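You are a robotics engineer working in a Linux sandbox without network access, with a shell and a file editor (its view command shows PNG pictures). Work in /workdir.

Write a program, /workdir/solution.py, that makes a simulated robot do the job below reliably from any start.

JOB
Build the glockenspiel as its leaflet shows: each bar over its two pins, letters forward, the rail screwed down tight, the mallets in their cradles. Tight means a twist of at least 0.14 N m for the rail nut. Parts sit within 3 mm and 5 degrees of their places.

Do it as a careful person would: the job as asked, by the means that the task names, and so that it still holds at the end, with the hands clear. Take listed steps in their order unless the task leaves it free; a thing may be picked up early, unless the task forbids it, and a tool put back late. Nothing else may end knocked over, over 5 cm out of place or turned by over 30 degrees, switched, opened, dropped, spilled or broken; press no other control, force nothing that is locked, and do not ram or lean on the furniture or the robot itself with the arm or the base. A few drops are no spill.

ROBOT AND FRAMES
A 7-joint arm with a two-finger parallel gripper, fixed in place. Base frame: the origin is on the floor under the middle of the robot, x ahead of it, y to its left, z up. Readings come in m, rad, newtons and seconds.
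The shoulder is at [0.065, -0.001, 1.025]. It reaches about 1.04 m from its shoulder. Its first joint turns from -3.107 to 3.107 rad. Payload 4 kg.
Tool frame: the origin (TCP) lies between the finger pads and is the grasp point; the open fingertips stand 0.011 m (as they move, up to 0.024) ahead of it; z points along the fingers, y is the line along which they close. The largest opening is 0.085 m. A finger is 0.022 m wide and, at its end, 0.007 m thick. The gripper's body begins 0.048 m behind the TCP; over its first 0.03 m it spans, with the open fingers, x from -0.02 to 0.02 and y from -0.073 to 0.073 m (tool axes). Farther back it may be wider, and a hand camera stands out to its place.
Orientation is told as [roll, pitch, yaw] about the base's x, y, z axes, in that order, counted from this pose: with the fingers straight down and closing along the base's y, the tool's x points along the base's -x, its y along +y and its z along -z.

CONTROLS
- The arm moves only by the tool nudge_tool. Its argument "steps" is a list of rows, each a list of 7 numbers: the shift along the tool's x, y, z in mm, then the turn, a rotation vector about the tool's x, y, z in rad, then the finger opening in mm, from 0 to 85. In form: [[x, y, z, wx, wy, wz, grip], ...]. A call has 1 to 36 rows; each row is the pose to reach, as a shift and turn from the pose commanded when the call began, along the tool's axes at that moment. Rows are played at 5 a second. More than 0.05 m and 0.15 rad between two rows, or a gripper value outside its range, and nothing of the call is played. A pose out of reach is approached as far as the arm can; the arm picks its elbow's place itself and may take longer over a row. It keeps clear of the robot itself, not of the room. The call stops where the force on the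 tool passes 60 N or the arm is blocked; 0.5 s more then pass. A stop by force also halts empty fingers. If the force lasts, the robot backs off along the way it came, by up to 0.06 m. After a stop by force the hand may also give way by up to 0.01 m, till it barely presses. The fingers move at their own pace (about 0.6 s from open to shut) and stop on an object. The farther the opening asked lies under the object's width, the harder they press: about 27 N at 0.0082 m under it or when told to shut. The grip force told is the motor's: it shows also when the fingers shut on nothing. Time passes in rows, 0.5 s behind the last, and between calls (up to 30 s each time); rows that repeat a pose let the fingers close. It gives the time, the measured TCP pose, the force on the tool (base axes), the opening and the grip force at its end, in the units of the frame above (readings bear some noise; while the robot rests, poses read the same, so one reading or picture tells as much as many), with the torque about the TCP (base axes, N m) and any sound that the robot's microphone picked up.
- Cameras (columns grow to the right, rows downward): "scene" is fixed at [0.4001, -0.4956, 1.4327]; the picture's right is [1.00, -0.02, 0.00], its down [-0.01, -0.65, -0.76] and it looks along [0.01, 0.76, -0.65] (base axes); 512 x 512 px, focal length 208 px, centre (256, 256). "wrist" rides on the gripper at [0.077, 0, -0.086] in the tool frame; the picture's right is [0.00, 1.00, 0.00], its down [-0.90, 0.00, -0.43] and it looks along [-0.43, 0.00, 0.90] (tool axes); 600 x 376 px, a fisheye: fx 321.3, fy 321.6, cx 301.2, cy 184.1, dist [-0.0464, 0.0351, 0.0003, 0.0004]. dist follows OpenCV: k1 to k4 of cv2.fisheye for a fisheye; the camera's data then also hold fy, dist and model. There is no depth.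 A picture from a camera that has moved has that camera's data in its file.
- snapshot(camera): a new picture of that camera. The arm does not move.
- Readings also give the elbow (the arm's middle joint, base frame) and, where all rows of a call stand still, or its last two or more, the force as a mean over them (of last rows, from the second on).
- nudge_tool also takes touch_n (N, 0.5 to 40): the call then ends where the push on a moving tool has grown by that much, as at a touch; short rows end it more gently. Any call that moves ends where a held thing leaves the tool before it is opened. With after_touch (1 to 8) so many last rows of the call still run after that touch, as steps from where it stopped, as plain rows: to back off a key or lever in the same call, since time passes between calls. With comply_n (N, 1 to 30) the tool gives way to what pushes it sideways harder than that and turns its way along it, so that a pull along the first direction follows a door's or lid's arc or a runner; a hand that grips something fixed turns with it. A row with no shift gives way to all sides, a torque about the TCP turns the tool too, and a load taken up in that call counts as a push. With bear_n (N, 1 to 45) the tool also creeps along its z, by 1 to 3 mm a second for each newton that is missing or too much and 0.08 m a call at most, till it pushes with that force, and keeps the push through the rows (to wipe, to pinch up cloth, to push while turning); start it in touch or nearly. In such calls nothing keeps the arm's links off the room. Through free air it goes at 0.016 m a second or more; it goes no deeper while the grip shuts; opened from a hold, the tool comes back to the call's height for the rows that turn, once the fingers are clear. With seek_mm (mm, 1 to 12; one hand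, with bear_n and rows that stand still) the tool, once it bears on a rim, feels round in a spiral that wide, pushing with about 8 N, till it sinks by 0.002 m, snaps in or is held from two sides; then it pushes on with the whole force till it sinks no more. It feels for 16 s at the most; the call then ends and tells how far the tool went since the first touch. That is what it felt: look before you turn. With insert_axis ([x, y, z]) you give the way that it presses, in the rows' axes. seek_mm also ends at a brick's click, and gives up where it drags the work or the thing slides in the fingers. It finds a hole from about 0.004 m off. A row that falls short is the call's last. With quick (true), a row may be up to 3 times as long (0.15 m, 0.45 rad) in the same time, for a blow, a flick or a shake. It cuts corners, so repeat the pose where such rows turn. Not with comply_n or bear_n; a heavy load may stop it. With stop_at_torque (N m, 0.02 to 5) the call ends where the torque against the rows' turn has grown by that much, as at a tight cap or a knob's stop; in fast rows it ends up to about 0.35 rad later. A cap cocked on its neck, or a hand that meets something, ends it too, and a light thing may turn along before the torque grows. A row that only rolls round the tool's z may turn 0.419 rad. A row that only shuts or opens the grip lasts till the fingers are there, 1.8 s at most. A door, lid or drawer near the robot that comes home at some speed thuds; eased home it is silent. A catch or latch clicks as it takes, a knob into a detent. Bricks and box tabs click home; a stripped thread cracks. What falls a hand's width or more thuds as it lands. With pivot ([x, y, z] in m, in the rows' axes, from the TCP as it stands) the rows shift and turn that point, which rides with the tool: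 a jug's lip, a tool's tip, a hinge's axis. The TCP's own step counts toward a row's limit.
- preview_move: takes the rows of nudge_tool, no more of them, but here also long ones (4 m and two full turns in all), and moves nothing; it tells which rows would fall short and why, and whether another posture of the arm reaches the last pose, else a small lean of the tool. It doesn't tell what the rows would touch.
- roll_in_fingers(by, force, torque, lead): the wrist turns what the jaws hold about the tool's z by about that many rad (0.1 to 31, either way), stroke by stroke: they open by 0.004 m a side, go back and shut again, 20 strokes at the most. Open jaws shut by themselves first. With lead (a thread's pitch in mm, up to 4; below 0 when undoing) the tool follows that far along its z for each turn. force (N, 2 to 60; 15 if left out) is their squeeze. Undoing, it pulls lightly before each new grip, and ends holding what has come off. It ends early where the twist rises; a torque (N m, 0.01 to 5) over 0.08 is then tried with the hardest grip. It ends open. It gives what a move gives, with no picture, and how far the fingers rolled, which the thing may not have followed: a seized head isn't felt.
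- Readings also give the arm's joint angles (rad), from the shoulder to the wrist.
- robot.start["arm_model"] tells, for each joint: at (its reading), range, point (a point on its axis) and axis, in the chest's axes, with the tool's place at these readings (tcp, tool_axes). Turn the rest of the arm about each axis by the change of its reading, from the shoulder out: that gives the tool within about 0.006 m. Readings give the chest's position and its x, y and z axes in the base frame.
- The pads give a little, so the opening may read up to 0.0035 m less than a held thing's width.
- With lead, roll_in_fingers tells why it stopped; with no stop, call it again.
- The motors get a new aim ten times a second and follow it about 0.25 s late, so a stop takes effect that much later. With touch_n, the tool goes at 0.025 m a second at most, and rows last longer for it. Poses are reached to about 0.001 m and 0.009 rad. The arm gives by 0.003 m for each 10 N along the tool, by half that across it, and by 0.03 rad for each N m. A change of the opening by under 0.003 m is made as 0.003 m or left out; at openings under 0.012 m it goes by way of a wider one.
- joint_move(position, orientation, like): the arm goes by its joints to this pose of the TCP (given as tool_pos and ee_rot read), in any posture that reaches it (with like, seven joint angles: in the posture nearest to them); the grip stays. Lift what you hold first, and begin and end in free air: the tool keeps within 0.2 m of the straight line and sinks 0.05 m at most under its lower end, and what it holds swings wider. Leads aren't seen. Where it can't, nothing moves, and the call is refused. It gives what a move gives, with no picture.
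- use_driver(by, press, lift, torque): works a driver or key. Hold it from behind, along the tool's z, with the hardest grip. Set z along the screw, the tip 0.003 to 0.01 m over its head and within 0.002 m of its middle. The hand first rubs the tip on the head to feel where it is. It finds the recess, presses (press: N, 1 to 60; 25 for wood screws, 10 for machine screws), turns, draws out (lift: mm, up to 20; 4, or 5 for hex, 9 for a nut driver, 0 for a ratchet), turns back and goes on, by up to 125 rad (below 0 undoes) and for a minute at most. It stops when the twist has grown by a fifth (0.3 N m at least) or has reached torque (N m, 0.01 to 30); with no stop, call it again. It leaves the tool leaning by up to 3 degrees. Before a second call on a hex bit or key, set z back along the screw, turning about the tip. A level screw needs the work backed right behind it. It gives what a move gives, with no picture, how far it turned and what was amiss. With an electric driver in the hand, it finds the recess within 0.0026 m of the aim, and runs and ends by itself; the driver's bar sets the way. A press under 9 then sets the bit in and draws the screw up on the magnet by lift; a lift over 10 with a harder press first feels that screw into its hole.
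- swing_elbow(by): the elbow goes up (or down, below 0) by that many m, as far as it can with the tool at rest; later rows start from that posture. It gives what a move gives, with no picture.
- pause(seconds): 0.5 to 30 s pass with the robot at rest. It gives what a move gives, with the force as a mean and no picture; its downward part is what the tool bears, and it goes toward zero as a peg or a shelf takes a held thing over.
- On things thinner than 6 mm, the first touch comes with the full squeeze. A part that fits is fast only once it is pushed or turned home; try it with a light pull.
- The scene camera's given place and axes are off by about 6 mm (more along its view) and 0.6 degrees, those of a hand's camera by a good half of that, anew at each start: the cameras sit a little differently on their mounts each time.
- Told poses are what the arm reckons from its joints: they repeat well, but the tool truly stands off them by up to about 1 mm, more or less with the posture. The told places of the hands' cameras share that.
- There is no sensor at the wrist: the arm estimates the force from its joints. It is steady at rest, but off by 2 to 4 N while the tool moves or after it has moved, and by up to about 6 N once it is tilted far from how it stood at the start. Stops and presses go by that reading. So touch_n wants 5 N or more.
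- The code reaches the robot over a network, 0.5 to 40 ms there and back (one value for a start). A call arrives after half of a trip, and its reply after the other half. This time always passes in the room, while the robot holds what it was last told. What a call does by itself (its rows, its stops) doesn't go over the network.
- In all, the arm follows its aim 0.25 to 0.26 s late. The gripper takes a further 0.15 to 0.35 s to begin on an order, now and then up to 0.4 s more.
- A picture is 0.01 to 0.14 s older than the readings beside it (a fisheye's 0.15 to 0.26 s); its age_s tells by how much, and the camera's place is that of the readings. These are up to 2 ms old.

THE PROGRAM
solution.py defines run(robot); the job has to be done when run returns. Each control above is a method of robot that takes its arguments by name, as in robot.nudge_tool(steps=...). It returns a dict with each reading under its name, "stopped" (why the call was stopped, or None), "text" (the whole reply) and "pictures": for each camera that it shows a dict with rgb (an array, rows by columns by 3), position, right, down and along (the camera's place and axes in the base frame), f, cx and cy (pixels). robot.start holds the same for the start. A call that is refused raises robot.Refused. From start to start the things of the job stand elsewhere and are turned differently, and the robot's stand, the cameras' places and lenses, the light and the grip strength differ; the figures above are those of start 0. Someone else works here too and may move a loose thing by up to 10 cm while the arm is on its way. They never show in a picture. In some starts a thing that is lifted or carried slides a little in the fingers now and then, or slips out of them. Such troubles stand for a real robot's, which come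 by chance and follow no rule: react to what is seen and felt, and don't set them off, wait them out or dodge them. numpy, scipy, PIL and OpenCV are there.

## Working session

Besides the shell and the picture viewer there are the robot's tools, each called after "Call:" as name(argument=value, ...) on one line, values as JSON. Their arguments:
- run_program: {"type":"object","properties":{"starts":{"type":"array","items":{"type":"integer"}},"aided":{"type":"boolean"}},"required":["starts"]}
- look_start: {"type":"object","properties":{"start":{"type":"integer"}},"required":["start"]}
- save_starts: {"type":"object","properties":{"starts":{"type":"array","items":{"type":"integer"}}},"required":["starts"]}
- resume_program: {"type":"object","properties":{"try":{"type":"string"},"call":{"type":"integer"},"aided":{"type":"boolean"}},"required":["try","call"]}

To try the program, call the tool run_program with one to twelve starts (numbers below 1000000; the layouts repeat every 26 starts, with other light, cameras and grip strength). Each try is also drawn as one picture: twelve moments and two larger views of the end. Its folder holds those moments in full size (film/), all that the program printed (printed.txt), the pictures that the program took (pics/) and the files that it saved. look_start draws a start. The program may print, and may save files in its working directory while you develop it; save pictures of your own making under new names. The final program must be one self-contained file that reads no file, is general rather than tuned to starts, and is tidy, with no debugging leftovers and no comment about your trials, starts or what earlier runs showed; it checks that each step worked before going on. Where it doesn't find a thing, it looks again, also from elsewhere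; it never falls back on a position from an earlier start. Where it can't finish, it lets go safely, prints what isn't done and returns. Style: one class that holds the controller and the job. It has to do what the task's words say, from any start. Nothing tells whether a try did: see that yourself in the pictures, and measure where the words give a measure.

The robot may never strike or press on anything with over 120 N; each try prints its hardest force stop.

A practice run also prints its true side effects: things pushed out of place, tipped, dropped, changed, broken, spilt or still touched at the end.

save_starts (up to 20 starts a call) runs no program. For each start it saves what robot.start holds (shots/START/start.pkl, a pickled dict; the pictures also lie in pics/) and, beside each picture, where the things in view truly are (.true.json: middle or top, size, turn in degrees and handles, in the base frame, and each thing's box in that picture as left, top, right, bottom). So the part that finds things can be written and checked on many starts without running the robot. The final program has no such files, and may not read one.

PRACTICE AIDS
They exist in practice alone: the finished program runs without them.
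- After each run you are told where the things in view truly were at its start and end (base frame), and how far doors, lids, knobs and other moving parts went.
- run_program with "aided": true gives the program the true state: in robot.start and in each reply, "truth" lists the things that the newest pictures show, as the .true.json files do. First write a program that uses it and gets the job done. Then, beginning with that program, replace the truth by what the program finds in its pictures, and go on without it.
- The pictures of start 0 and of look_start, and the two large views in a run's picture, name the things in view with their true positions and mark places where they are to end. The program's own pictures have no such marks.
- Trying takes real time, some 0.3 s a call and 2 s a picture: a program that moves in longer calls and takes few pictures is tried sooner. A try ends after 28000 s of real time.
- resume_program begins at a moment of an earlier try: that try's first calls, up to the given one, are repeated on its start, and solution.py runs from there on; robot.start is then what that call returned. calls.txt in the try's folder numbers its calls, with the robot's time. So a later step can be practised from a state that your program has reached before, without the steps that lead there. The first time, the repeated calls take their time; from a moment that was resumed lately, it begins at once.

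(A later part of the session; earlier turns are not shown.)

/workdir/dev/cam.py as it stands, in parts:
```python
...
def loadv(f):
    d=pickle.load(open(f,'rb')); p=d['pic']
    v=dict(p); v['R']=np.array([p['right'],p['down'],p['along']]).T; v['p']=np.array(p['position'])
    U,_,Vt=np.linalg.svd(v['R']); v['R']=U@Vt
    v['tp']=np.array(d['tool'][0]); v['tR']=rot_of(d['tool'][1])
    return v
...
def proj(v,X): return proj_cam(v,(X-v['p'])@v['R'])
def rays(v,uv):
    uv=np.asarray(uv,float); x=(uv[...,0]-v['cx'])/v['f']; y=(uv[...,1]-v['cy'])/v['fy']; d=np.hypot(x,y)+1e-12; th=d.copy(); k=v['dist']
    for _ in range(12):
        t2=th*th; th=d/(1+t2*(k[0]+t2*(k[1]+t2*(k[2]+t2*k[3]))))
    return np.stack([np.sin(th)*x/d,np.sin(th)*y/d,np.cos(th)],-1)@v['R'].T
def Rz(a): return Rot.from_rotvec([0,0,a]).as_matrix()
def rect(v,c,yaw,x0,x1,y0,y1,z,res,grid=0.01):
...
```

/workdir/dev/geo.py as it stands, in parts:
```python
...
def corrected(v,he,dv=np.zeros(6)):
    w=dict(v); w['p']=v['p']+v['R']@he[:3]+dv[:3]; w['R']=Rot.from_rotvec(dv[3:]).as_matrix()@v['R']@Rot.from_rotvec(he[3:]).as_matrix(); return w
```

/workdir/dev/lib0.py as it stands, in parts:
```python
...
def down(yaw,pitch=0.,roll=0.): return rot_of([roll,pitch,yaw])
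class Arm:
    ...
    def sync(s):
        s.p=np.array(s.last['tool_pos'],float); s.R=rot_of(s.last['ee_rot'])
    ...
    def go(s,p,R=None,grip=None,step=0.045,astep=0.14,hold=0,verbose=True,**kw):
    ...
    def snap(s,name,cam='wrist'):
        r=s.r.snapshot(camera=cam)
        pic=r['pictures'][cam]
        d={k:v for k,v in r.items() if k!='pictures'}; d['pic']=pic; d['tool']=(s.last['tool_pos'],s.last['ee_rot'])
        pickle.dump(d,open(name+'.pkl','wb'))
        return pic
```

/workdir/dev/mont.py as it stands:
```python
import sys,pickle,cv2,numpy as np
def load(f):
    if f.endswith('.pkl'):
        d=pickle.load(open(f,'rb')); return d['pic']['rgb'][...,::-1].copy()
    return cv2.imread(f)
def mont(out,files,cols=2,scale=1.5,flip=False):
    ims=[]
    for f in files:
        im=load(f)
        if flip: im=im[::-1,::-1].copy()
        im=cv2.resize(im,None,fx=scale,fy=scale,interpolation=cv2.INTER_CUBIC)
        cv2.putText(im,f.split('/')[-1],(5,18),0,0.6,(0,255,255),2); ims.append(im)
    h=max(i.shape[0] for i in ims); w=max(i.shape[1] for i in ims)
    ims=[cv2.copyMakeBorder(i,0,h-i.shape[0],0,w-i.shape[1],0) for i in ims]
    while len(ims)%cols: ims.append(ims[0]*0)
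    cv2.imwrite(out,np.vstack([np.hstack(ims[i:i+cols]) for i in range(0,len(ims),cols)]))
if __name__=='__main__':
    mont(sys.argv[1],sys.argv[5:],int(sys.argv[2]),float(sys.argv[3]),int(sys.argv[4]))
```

View /workdir/v/a.png

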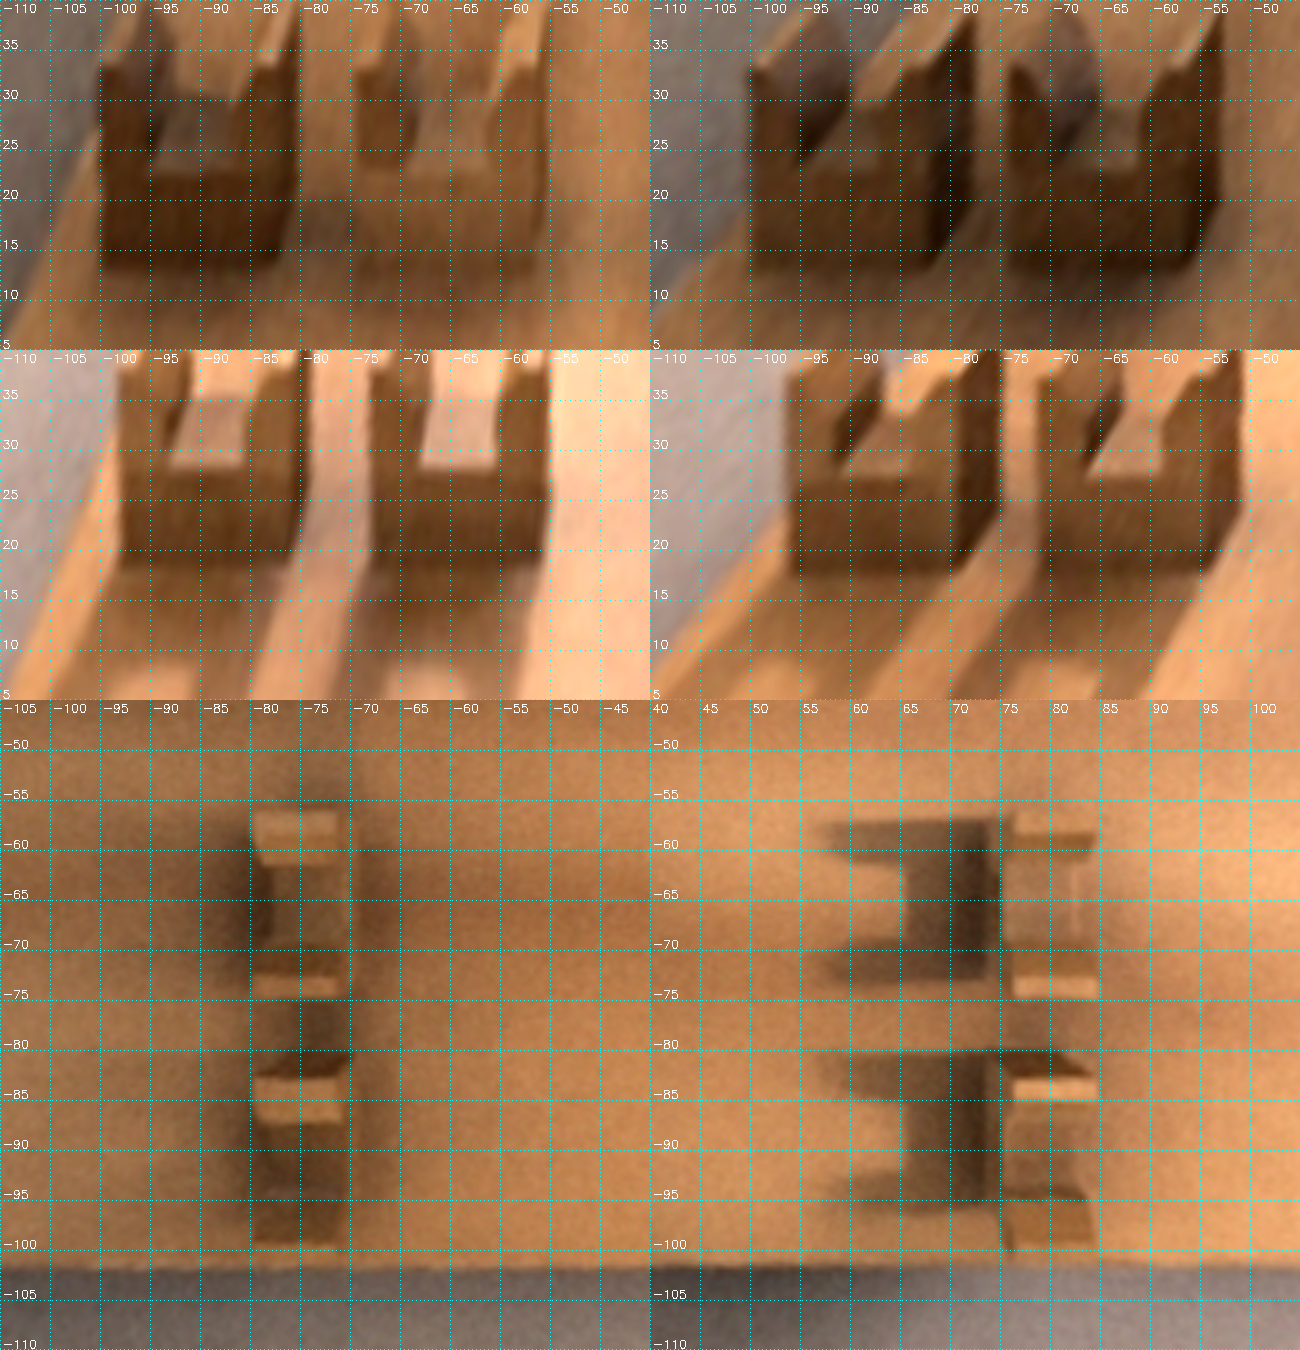

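```bash
cd /workdir && cat dev/lib0.py > solution.py && cat >> solution.py <<'EOF'
def run(robot):
    a=Arm(robot)
    y=np.radians(44.54); f=np.array([np.cos(y),np.sin(y),0]); u=np.array([np.sin(y),-np.cos(y),0])
    c=np.array([0.5691,0.3044,0.0]); Y=y-np.pi
    r=robot.joint_move(position=list(c+[0,0,1.03]-0.08*f),orientation=[0,0,Y],like=[0.5,0.6,0,1.3,0,1.3,0.3]); a.last=r; a.sync()
    k=0
    def shot(du,df,z,dy=0,pitch=0,name=None):
        nonlocal k
        a.go(c+[0,0,z]+df*f+du*u,down(Y+dy,pitch),hold=2,verbose=False); a.snap(name or f's{k:02d}'); print(k,a.last['joint angles'],np.round(a.pos-a.p,4)); k+=1
    shot(0.12,0.05,0.90,0,0.7)
    shot(0.125,0.11,0.805,0,0.9)
    shot(0.11,0.11,0.81,0,1.0)
    shot(-0.06,0.11,0.81,0,0.9)
    shot(-0.06,0.0,0.90,0,0.4)
    shot(-0.28,0.03,0.78,0,0.44)
    shot(-0.22,0.05,0.78,0,0.2)
    shot(-0.37,0.05,0.78,0,0.2)
    shot(-0.338,-0.03,0.78,0,0.44)
    shot(-0.338,-0.02,0.78,0,0.0)
    shot(-0.286,-0.13,0.78,0,0.44)
    shot(-0.286,-0.10,0.78,0,0.0)
    shot(-0.15,-0.2,0.78,0,0.44)
    shot(0.0,-0.2,0.83,0,0.44)
    shot(0.12,-0.2,0.78,0,0.44)
    shot(0.0,-0.18,0.83,-1.57,0.0)
    shot(0.3,-0.05,0.95,0,0.5)
    shot(0.33,0.1,0.95,0,0.8)
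    shot(0.0,0.0,0.9,0,0.4)
    # fingertip height against the plate
    for g in (0,25,45,85):
        a.go(c+[0,0,0.78]-0.06*f,down(Y),grip=g,hold=5)
        a.go(c+[0,0,0.74]-0.06*f,step=0.002,touch_n=6); print(a.last['text'])
        print(robot.pause(seconds=0.5)['text'][:150])
        a.go(a.pos+[0,0,0.03])
EOF
```

```text
(no output)
```

Call:
run_program(starts=[0])

```text
start 0: the program ran to its end; ended at 72 s after 55 calls; force stops 0; side effects: none; picture: runs/006_start0/film.png
truly, at the start (base frame, m): glockenspiel frame middle [0.569, 0.305, 0.756], turned -45.0 degrees; tone bar middle [0.301, 0.427, 0.742], turned -46.0 degrees; tone bar middle [0.763, -0.037, 0.742], turned -41.0 degrees; tone bar middle [0.645, 0.065, 0.742], turned -41.0 degrees; tone bar middle [0.229, 0.502, 0.742], turned -46.0 degrees; tone bar middle [0.684, 0.031, 0.742], turned -41.0 degrees; tone bar middle [0.337, 0.389, 0.742], turned -46.0 degrees; tone bar middle [0.724, -0.003, 0.742], turned -41.0 degrees; tone bar middle [0.265, 0.465, 0.742], turned -46.0 degrees; keeper rail middle [0.43, 0.184, 0.729], turned -48.0 degrees; mallet middle [0.416, 0.568, 0.744], turned -46.0 degrees; mallet middle [0.825, 0.148, 0.744], turned -41.0 degrees; rail nut middle [0.323, 0.537, 0.736], turned -44.0 degrees; c six piano key middle [0.086, 0.676, 0.794], turned to -0.0 degrees (shut 0.0, open 3.0); b five piano key middle [0.064, 0.684, 0.794], turned to -0.0 degrees (shut 0.0, open 3.0); a five piano key middle [0.047, 0.702, 0.794], turned to -0.0 degrees (shut 0.0, open 3.0)
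truly, at the end (base frame, m): glockenspiel frame middle [0.569, 0.305, 0.756], turned -45.0 degrees; tone bar middle [0.301, 0.427, 0.742], turned -46.0 degrees; tone bar middle [0.763, -0.037, 0.742], turned -41.0 degrees; tone bar middle [0.645, 0.065, 0.742], turned -41.0 degrees; tone bar middle [0.229, 0.502, 0.742], turned -46.0 degrees; tone bar middle [0.684, 0.031, 0.742], turned -41.0 degrees; tone bar middle [0.337, 0.389, 0.742], turned -46.0 degrees; tone bar middle [0.724, -0.003, 0.742], turned -41.0 degrees; tone bar middle [0.265, 0.465, 0.742], turned -46.0 degrees; keeper rail middle [0.43, 0.184, 0.729], turned -48.0 degrees; mallet middle [0.416, 0.568, 0.744], turned -46.0 degrees; mallet middle [0.825, 0.148, 0.744], turned -41.0 degrees; glockenspiel leaflet middle [0.751, 0.436, 0.858], turned -45.0 degrees; parts rest middle [0.743, 0.06, 0.738], turned -41.0 degrees; parts rest middle [0.327, 0.487, 0.738], turned -46.0 degrees
truly, parts that move: c six piano key turns from 0 (shut) to 3 (open) degrees: -0 at the start, -0 to -0 on the way, -0 at the end; b five piano key turns from 0 (shut) to 3 (open) degrees: -0 at the start, -0 to -0 on the way, -0 at the end; a five piano key turns from 0 (shut) to 3 (open) degrees: -0 at the start, -0 to -0 on the way, -0 at the end; a sharp five piano key turns from 0 (shut) to 3 (open) degrees: -0 at the start, -0 to -0 on the way, -0 at the end
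.2, 2.6] w 0.0247 0.1 None t 56.9
go [0.5263 0.2623 0.78  ] -> [0.5263, 0.2623, 0.7795] [0.003, 0.002, -2.358] F [2.5, 1.2, 2.3] w 0.0447 0.1 None t 58.6
go [0.5263 0.2623 0.74  ] -> [0.5265, 0.2626, 0.7587] [0.002, 0.0, -2.358] F [1.2, -0.2, 3.6] w 0.0452 0.5 stopped in row 14: the force on the tool changed by as much as was asked; the commanded pose now lies on the row's line, as far along as the tool got t 62.0
time_s: 62.0
tool_pos: [0.5265, 0.2626, 0.7587]
ee_rot: [0.002, 0.0, -2.358]
ft_force: [1.2, -0.2, 3.6]
ft_torque: [-0.13, 0.22, 0.04]
width: 0.0452
gripper_force: 0.5
joint angles: [0.553, 0.864, 0.073, 1.527, -0.079, 0.752, 0.333]
elbow: [0.3352, 0.1641, 1.298]
joints allow a turn about the tool's z of: [4.189, -3.491]
chest position: [-0.0002, -0.0, 1.0249]
chest axes: [[1.0, 0.0, 0.0], [0.0, 1.0, 0.0], [0.0, 0.0, 1.0]]
stopped in row 14: the force on the tool changed by as much as was asked; the commanded pose now lies on the row's line, as far along as the tool got
time_s: 63.0
tool_pos: [0.5266, 0.2627, 0.7588]
ee_rot: [0.003, 0.002, -2.358]
ft_force: [1.4, 0.2, 3.1]
mean force: [1.25, 0.09, 3.28]
ft_torque: [-0
go [0.5265 0.2626 0.7887] -> [0.5266, 0.2624, 0.7883] [0.003, 0.002, -2.358] F [2.4, 0.6, 1.9] w 0.0447 0.0 None t 63.7
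go [0.5263 0.2623 0.78  ] -> [0.5259, 0.2626, 0.7803] [-0.002, -0.002, -2.367] F [1.7, 0.5, 2.4] w 0.0848 0.0 None t 65.4
go [0.5263 0.2623 0.74  ] -> [0.5259, 0.2621, 0.7478] [0.0, -0.002, -2.367] F [1.5, 0.8, 4.6] w 0.0853 0.5 stopped in row 20: the force on the tool changed by as much as was asked; the commanded pose now lies on the row's line, as far along as the tool got t 70.0
time_s: 70.0
tool_pos: [0.5259, 0.2621, 0.7478]
ee_rot: [0.0, -0.002, -2.367]
ft_force: [1.5, 0.8, 4.6]
ft_torque: [-0.24, 0.28, -0.09]
width: 0.0853
gripper_force: 0.5
joint angles: [0.55, 0.883, 0.068, 1.529, -0.077, 0.735, 0.325]
elbow: [0.3401, 0.165, 1.2911]
joints allow a turn about the tool's z of: [4.189, -3.491]
chest position: [-0.0002, -0.0, 1.0249]
chest axes: [[1.0, 0.0, 0.0], [0.0, 1.0, 0.0], [0.0, 0.0, 1.0]]
stopped in row 20: the force on the tool changed by as much as was asked; the commanded pose now lies on the row's line, as far along as the tool got
time_s: 71.0
tool_pos: [0.5262, 0.2622, 0.7478]
ee_rot: [-0.002, -0.002, -2.367]
ft_force: [1.8, 0.7, 4.3]
mean force: [1.75, 0.79, 4.26]
ft_torque: [
go [0.5259 0.2621 0.7778] -> [0.5262, 0.2626, 0.7776] [-0.002, 0.0, -2.367] F [1.6, -0.8, 1.4] w 0.0848 0.1 None t 71.8
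```

```bash
cd /workdir && R=runs/006_start0; grep '^go' $R/printed.txt | cut -c1-130; python3 dev/mont.py v/a.png 3 1.1 0 $R/s{01,03,05,06,08,09,10,12,15,16,17,07}.pkl
```

```text
go [0.5263 0.2623 0.78  ] -> [0.527, 0.2615, 0.7797] [0.002, -0.002, -2.369] F [2.4, 0.9, 4.1] w 0.0 22.5 None t 45.2
go [0.5263 0.2623 0.74  ] -> [0.5276, 0.2614, 0.7607] [0.002, -0.002, -2.369] F [0.7, 0.6, 2.1] w 0.0 22.2 stopped in row 14: the 
go [0.5276 0.2614 0.7907] -> [0.5271, 0.2612, 0.7908] [0.004, 0.0, -2.367] F [0.7, 0.5, 1.9] w 0.0 21.7 None t 50.2
go [0.5263 0.2623 0.78  ] -> [0.5258, 0.2626, 0.7802] [0.004, 0.0, -2.367] F [1.2, 0.4, 2.2] w 0.0247 0.0 None t 51.9
go [0.5263 0.2623 0.74  ] -> [0.5259, 0.2622, 0.7609] [0.002, 0.0, -2.367] F [1.0, 1.5, 1.6] w 0.0247 0.1 stopped in row 13: the f
go [0.5259 0.2622 0.7909] -> [0.5261, 0.2624, 0.7907] [0.004, 0.002, -2.367] F [1.8, 1.2, 2.6] w 0.0247 0.1 None t 56.9
go [0.5263 0.2623 0.78  ] -> [0.5263, 0.2623, 0.7795] [0.003, 0.002, -2.358] F [2.5, 1.2, 2.3] w 0.0447 0.1 None t 58.6
go [0.5263 0.2623 0.74  ] -> [0.5265, 0.2626, 0.7587] [0.002, 0.0, -2.358] F [1.2, -0.2, 3.6] w 0.0452 0.5 stopped in row 14: the 
go [0.5265 0.2626 0.7887] -> [0.5266, 0.2624, 0.7883] [0.003, 0.002, -2.358] F [2.4, 0.6, 1.9] w 0.0447 0.0 None t 63.7
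go [0.5263 0.2623 0.78  ] -> [0.5259, 0.2626, 0.7803] [-0.002, -0.002, -2.367] F [1.7, 0.5, 2.4] w 0.0848 0.0 None t 65.4
go [0.5263 0.2623 0.74  ] -> [0.5259, 0.2621, 0.7478] [0.0, -0.002, -2.367] F [1.5, 0.8, 4.6] w 0.0853 0.5 stopped in row 20: the 
go [0.5259 0.2621 0.7778] -> [0.5262, 0.2626, 0.7776] [-0.002, 0.0, -2.367] F [1.6, -0.8, 1.4] w 0.0848 0.1 None t 71.8
```

View /workdir/v/a.png

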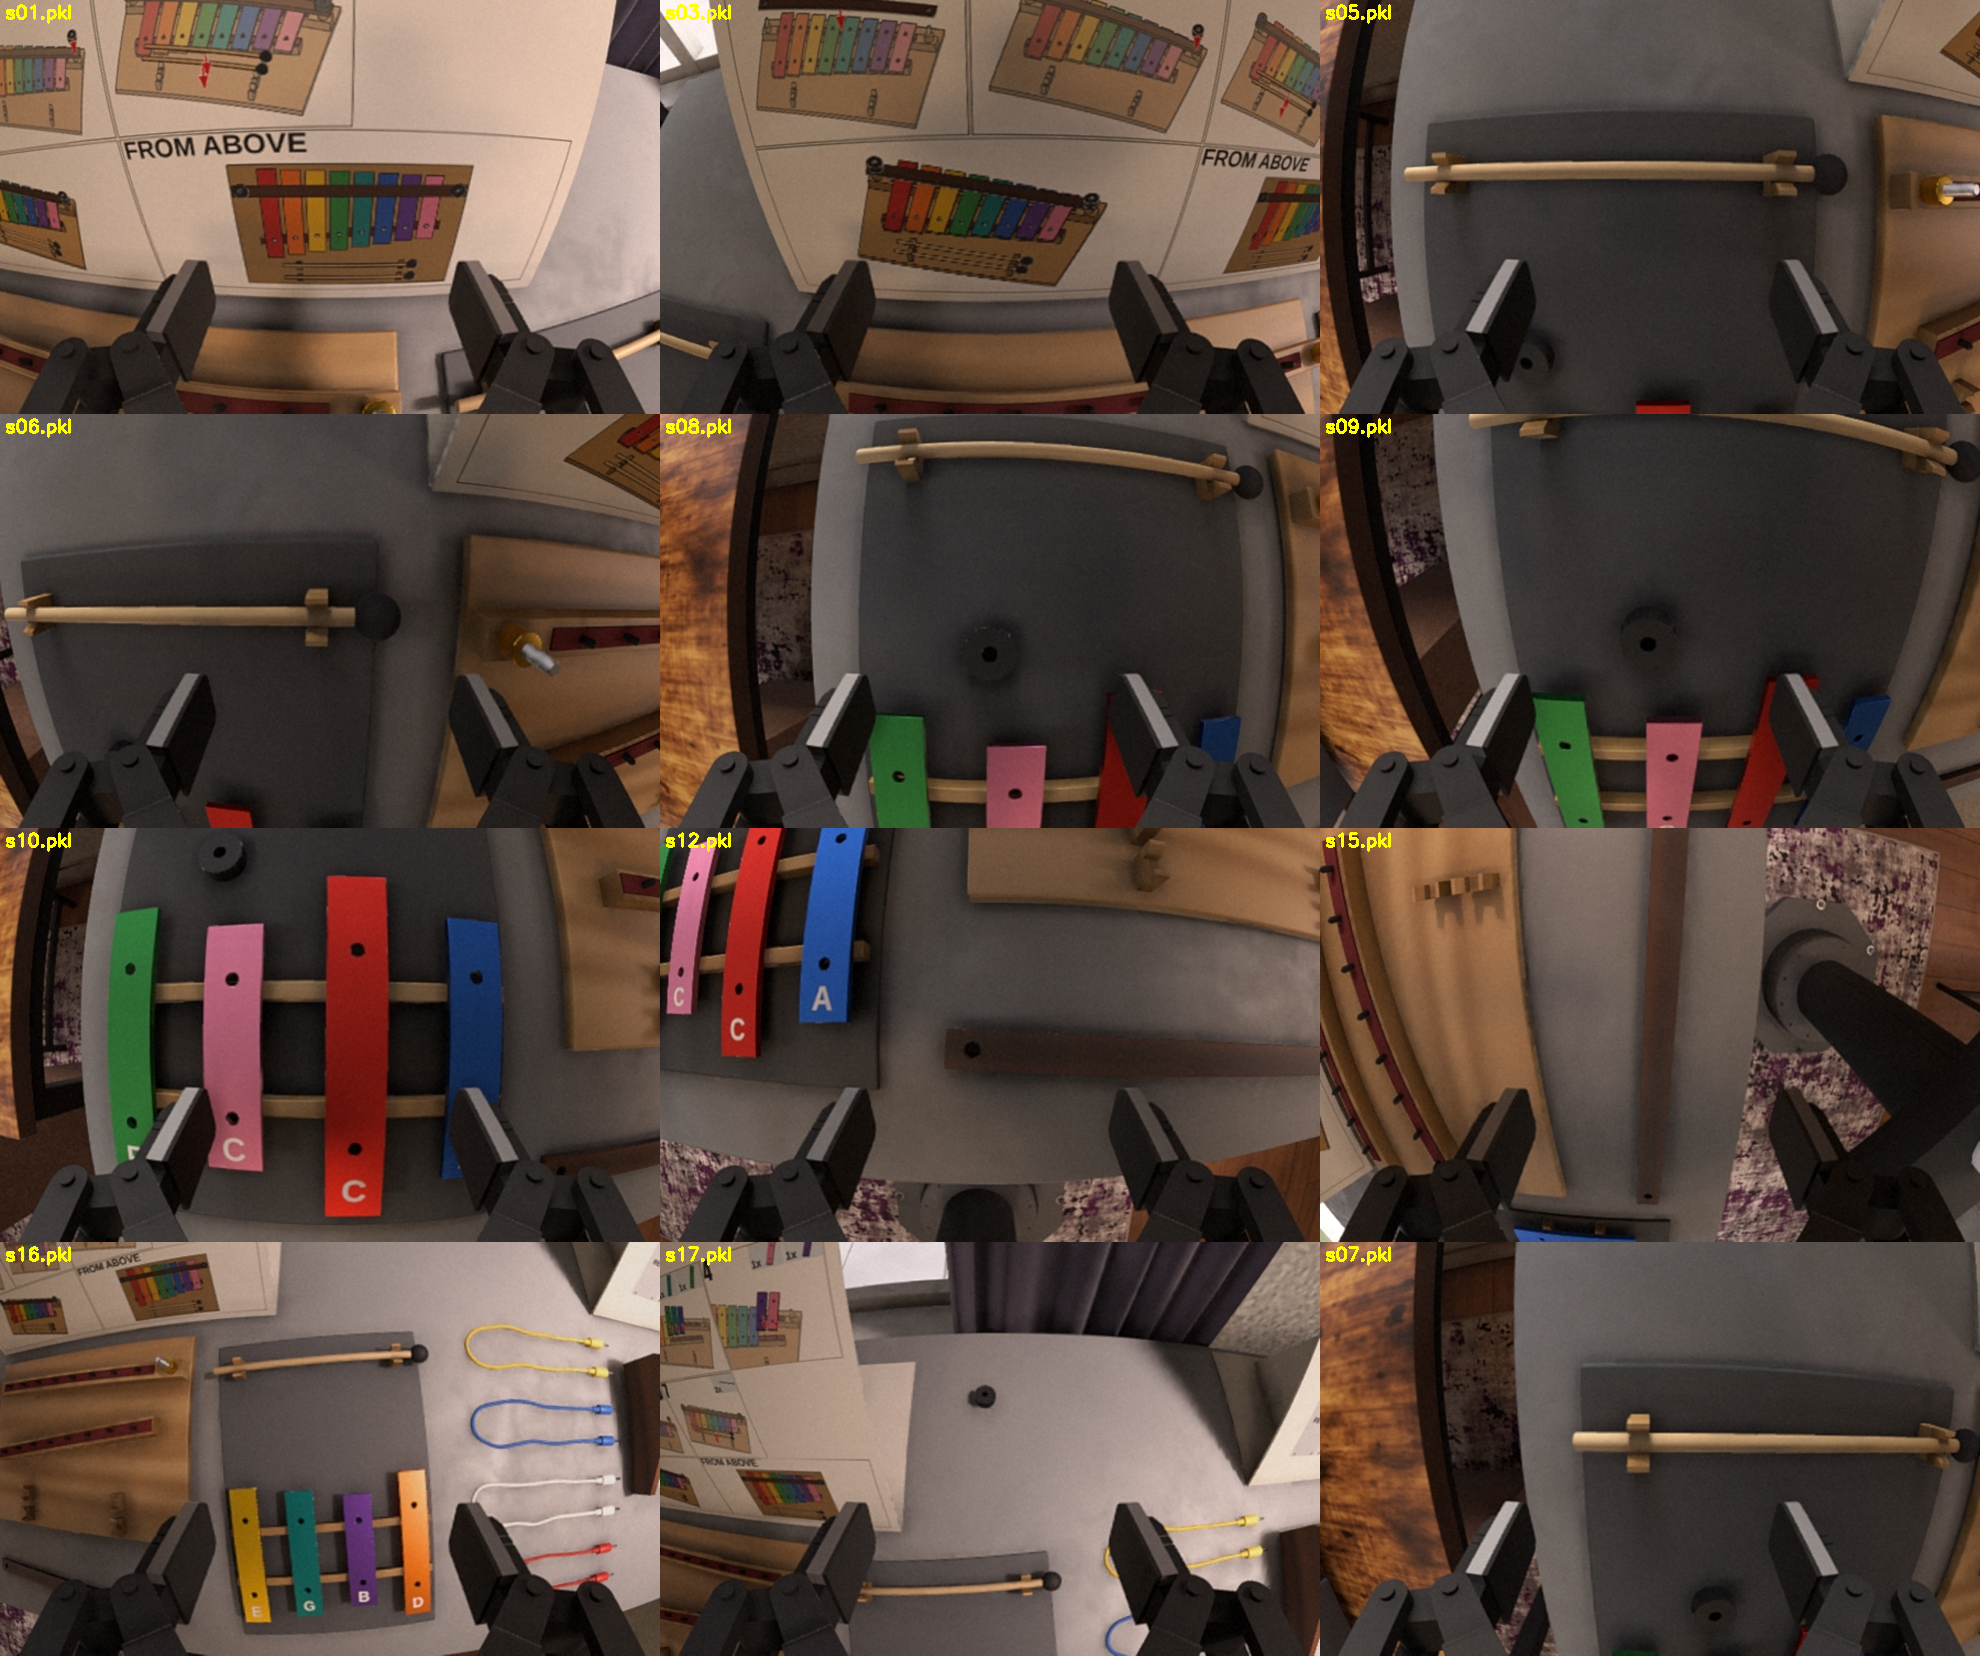

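```bash
cd /workdir/dev && cat > m3.py <<'EOF'
from geo import *
_,he,g=pickle.load(open('views0.pkl','rb'))
L=lambda k:corrected(loadv(f'../runs/006_start0/s{k:02d}.pkl'),he)
def hit(v,uv,z):
    d=rays(v,np.array(uv,float)); return v['p']+d*((z-v['p'][2])/d[...,2])[...,None]
c=np.array([0.5691,0.3044,0.7245]); yaw=np.radians(-45.46); R=Rz(yaw)
print('nut2',(hit(L(17),[(985-660)/1.1,(1395-1242)/1.1],0.7365)-c)@R,hit(L(17),[(985-660)/1.1,(1395-1242)/1.1],0.7365))
# leaflet plane: foot line + slope
v=L(1)
C=np.array([0.751,0.436,0.8575]); sl=np.array([0,0.193,0.265]); sl/=np.linalg.norm(sl); print((C-c)@R)
xs=np.arange(-0.0,0.14,0.0001); ys=np.arange(-0.07,-0.165,-0.0001); X,Y=np.meshgrid(xs,ys)
P=C+(X[...,None]*[1,0,0]+Y[...,None]*sl)@Rz(np.radians(-45)).T
uv=proj(v,P).astype(np.float32); im=cv2.remap(v['rgb'],uv[...,0],uv[...,1],cv2.INTER_CUBIC)[...,::-1]
cv2.imwrite('../v/leaf.png',np.clip(im*1.4,0,255).astype(np.uint8))
a=rect(L(5),np.array([0.416,0.568,0.7245]),np.radians(-46),-0.11,0.11,-0.02,0.02,0.0195,0.000125,0.005)
b=rect(L(10),np.array([0.301,0.427,0.7245]),np.radians(-46+90),-0.11,0.11,-0.02,0.02,0.020,0.000125,0.005)
d=rect(L(12),np.array([0.43,0.184,0.7245]),np.radians(-48),-0.17,0.05,-0.02,0.02,0.008,0.000125,0.005)
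e=rect(L(8),np.array([0.323,0.537,0.7245]),np.radians(-46),-0.11,0.11,-0.02,0.02,0.017,0.000125,0.005)
cv2.imwrite('../v/a.png',np.vstack([a,b,d,e]))
EOF
python3 m3.py
```

```text
nut2 [0.32558114 0.2685865  0.012     ] [0.98890287 0.26072694 0.7365    ]
[0.0337866  0.22195638 0.133     ]Traceback (most recent call last):
  File "/workdir/dev/m3.py", line 19, in <module>
    cv2.imwrite('../v/a.png',np.vstack([a,b,d,e]))
                             ~~~~~~~~~^^^^^^^^^^^
    return _nx.concatenate(arrs, 0, dtype=dtype, casting=casting)
           ~~~~~~~~~~~~~~~^^^^^^^^^^^^^^^^^^^^^^^^^^^^^^^^^^^^^^^
ValueError: all the input array dimensions except for the concatenation axis must match exactly, but along dimension 1, the array at index 0 has size 1760 and the array at index 2 has size 1761
```

View /workdir/v/a.png

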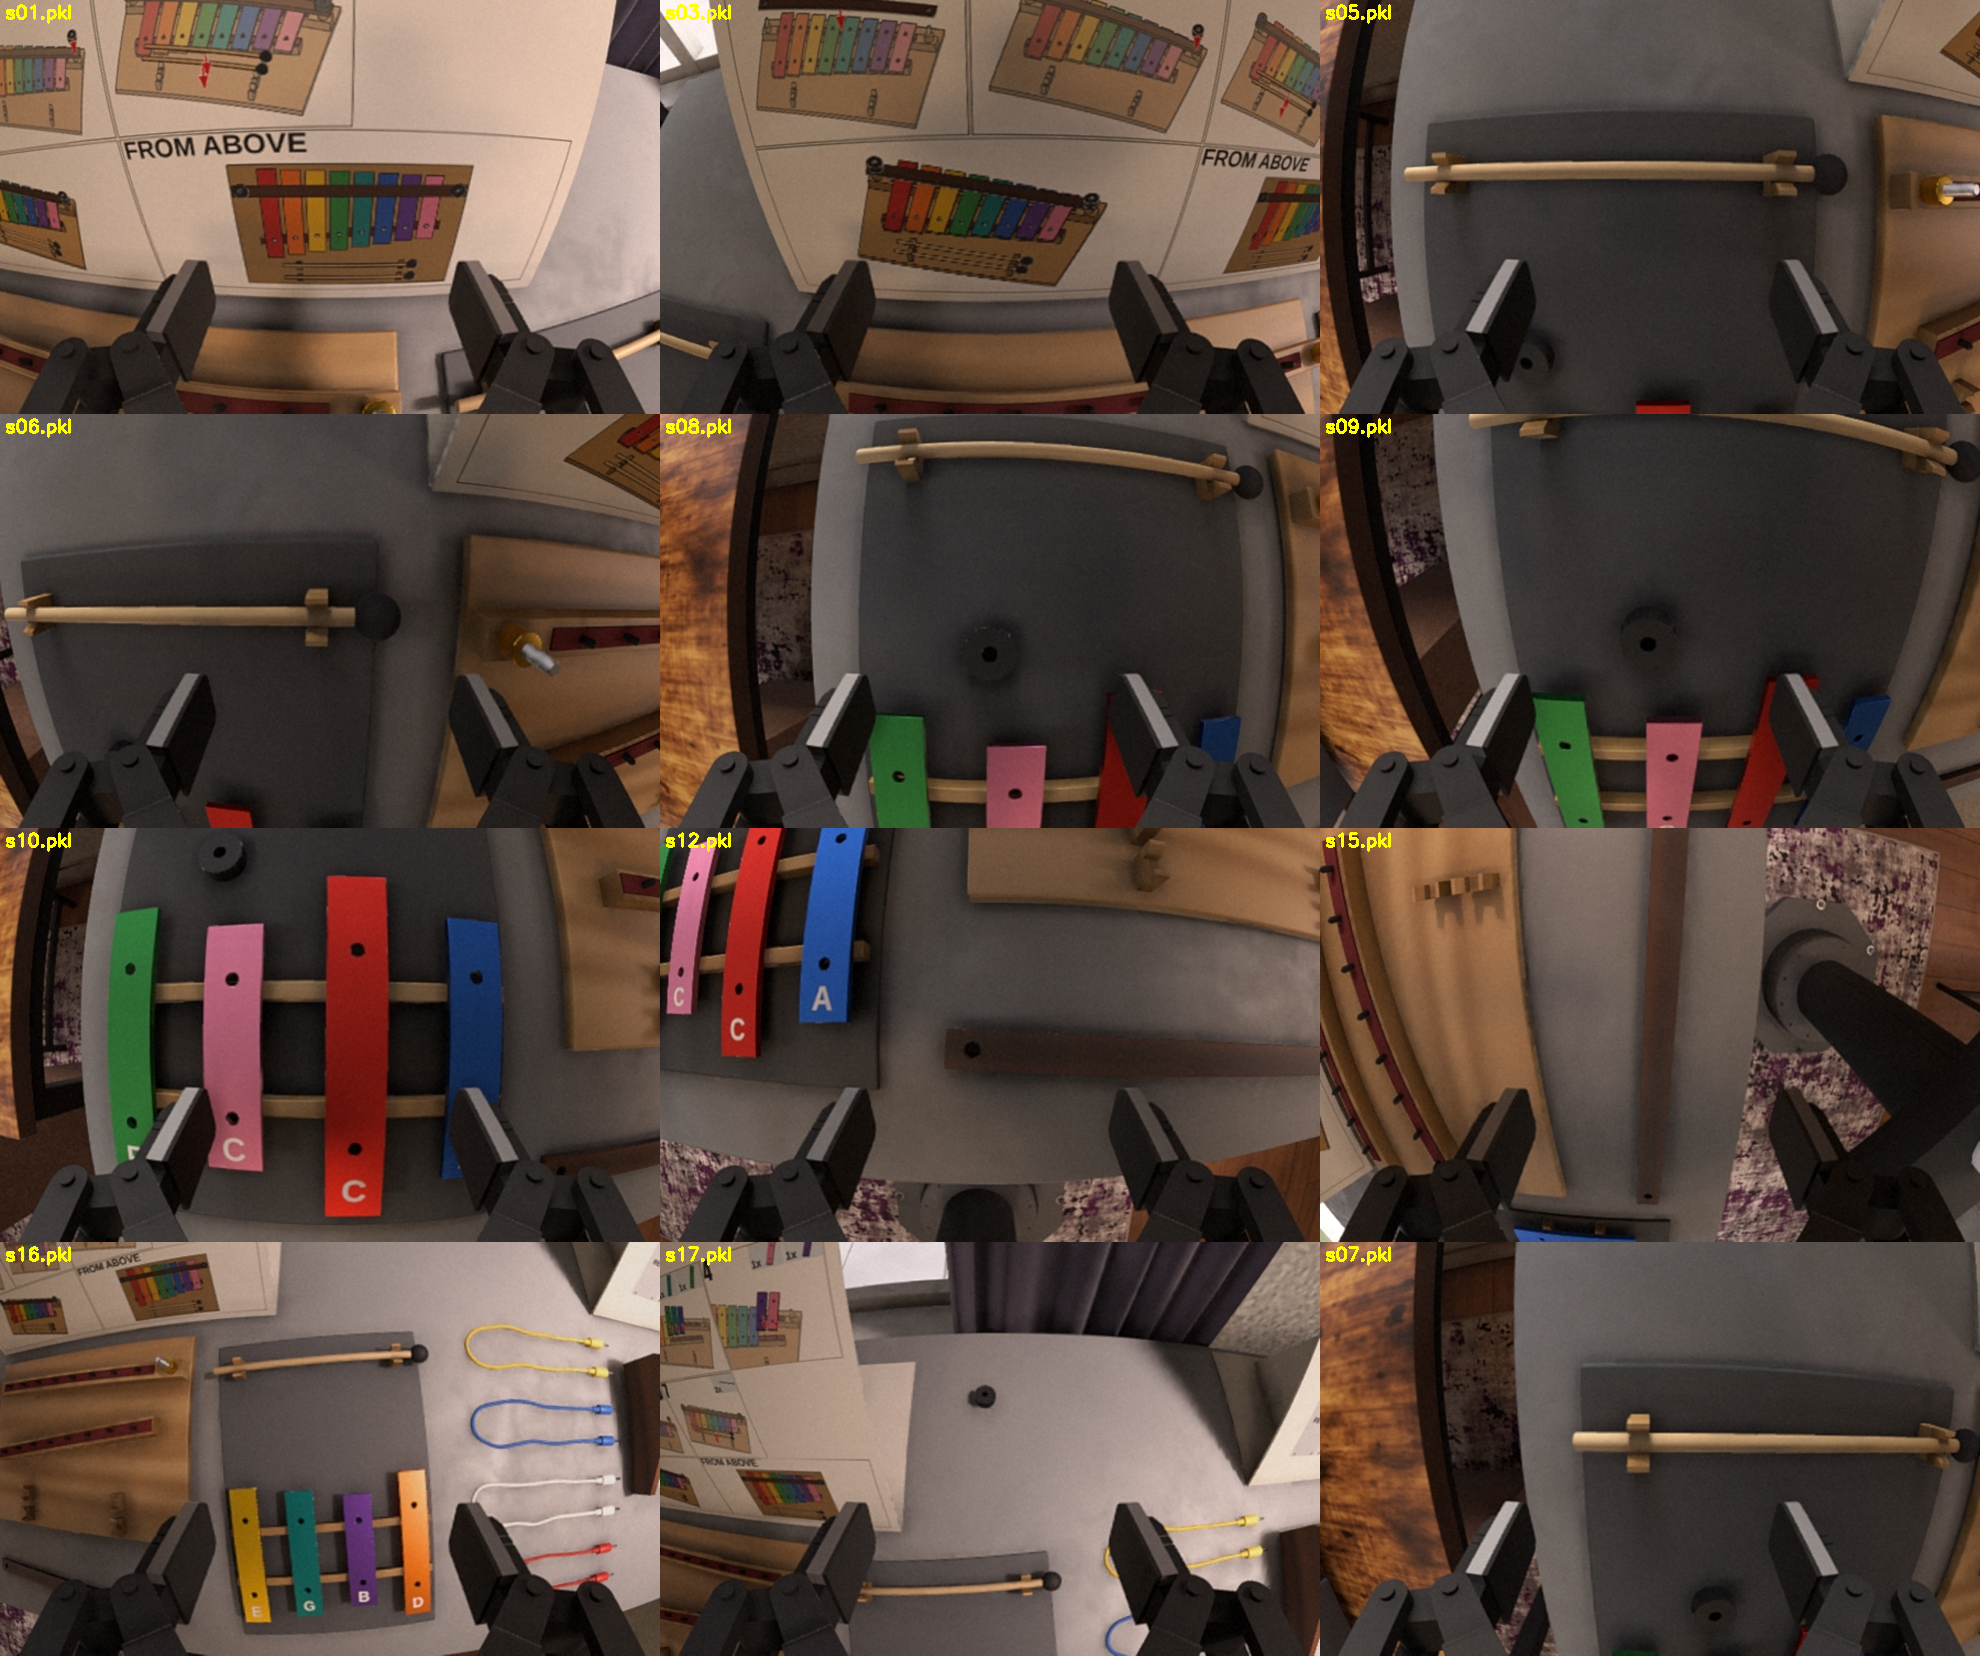

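View /workdir/v/leaf.png

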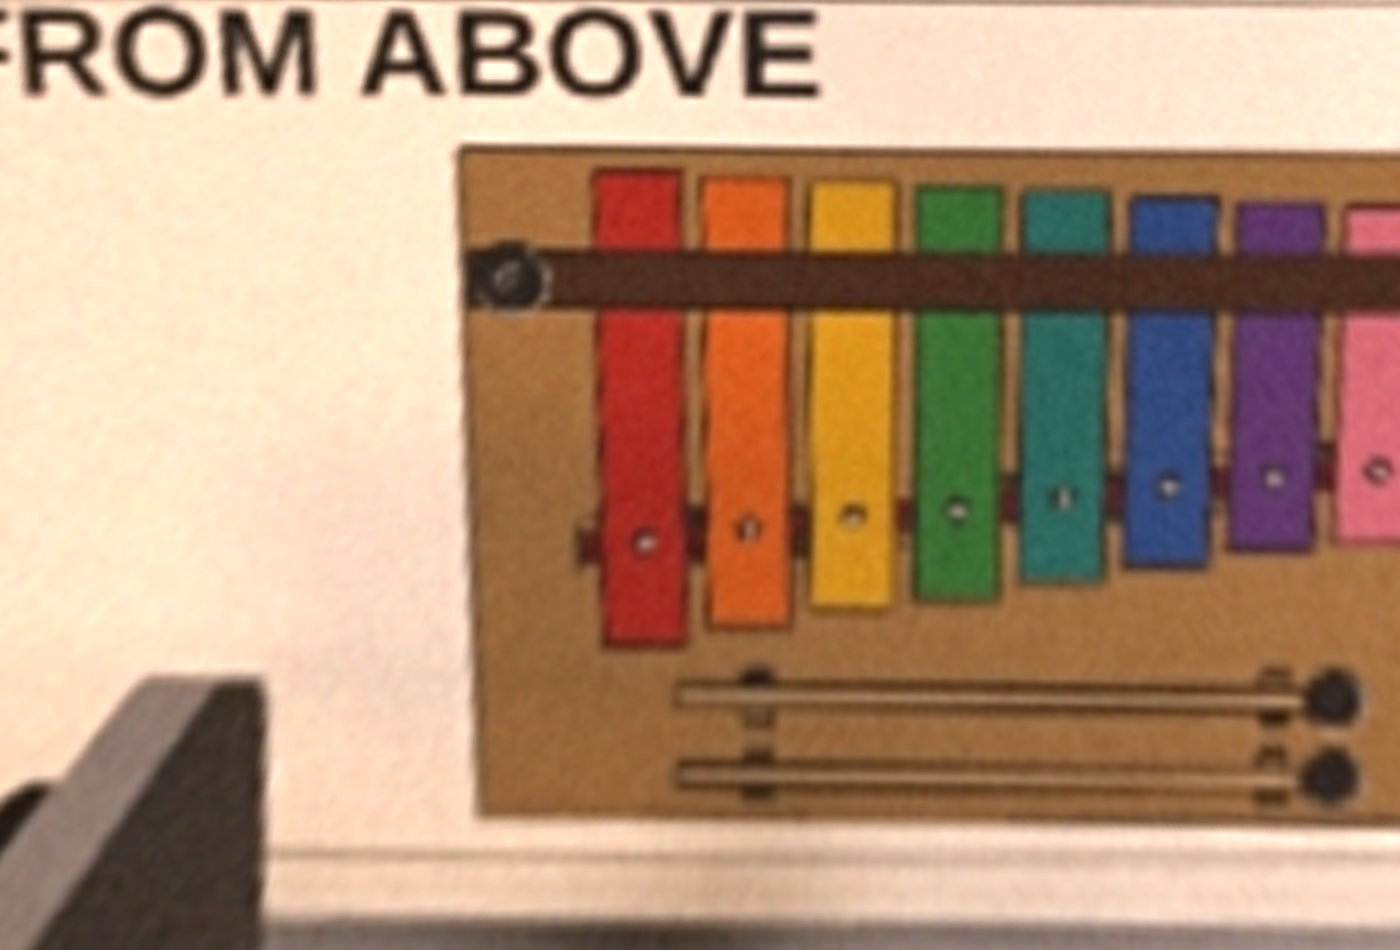

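```bash
cd /workdir/dev && sed -i 's/np.vstack(\[a,b,d,e\])/np.vstack([i[:,:1760] for i in (a,b,d,e)])/' m3.py && python3 m3.py
```

```text
nut2 [0.32558114 0.2685865  0.012     ] [0.98890287 0.26072694 0.7365    ]
[0.0337866  0.22195638 0.133     ]
```

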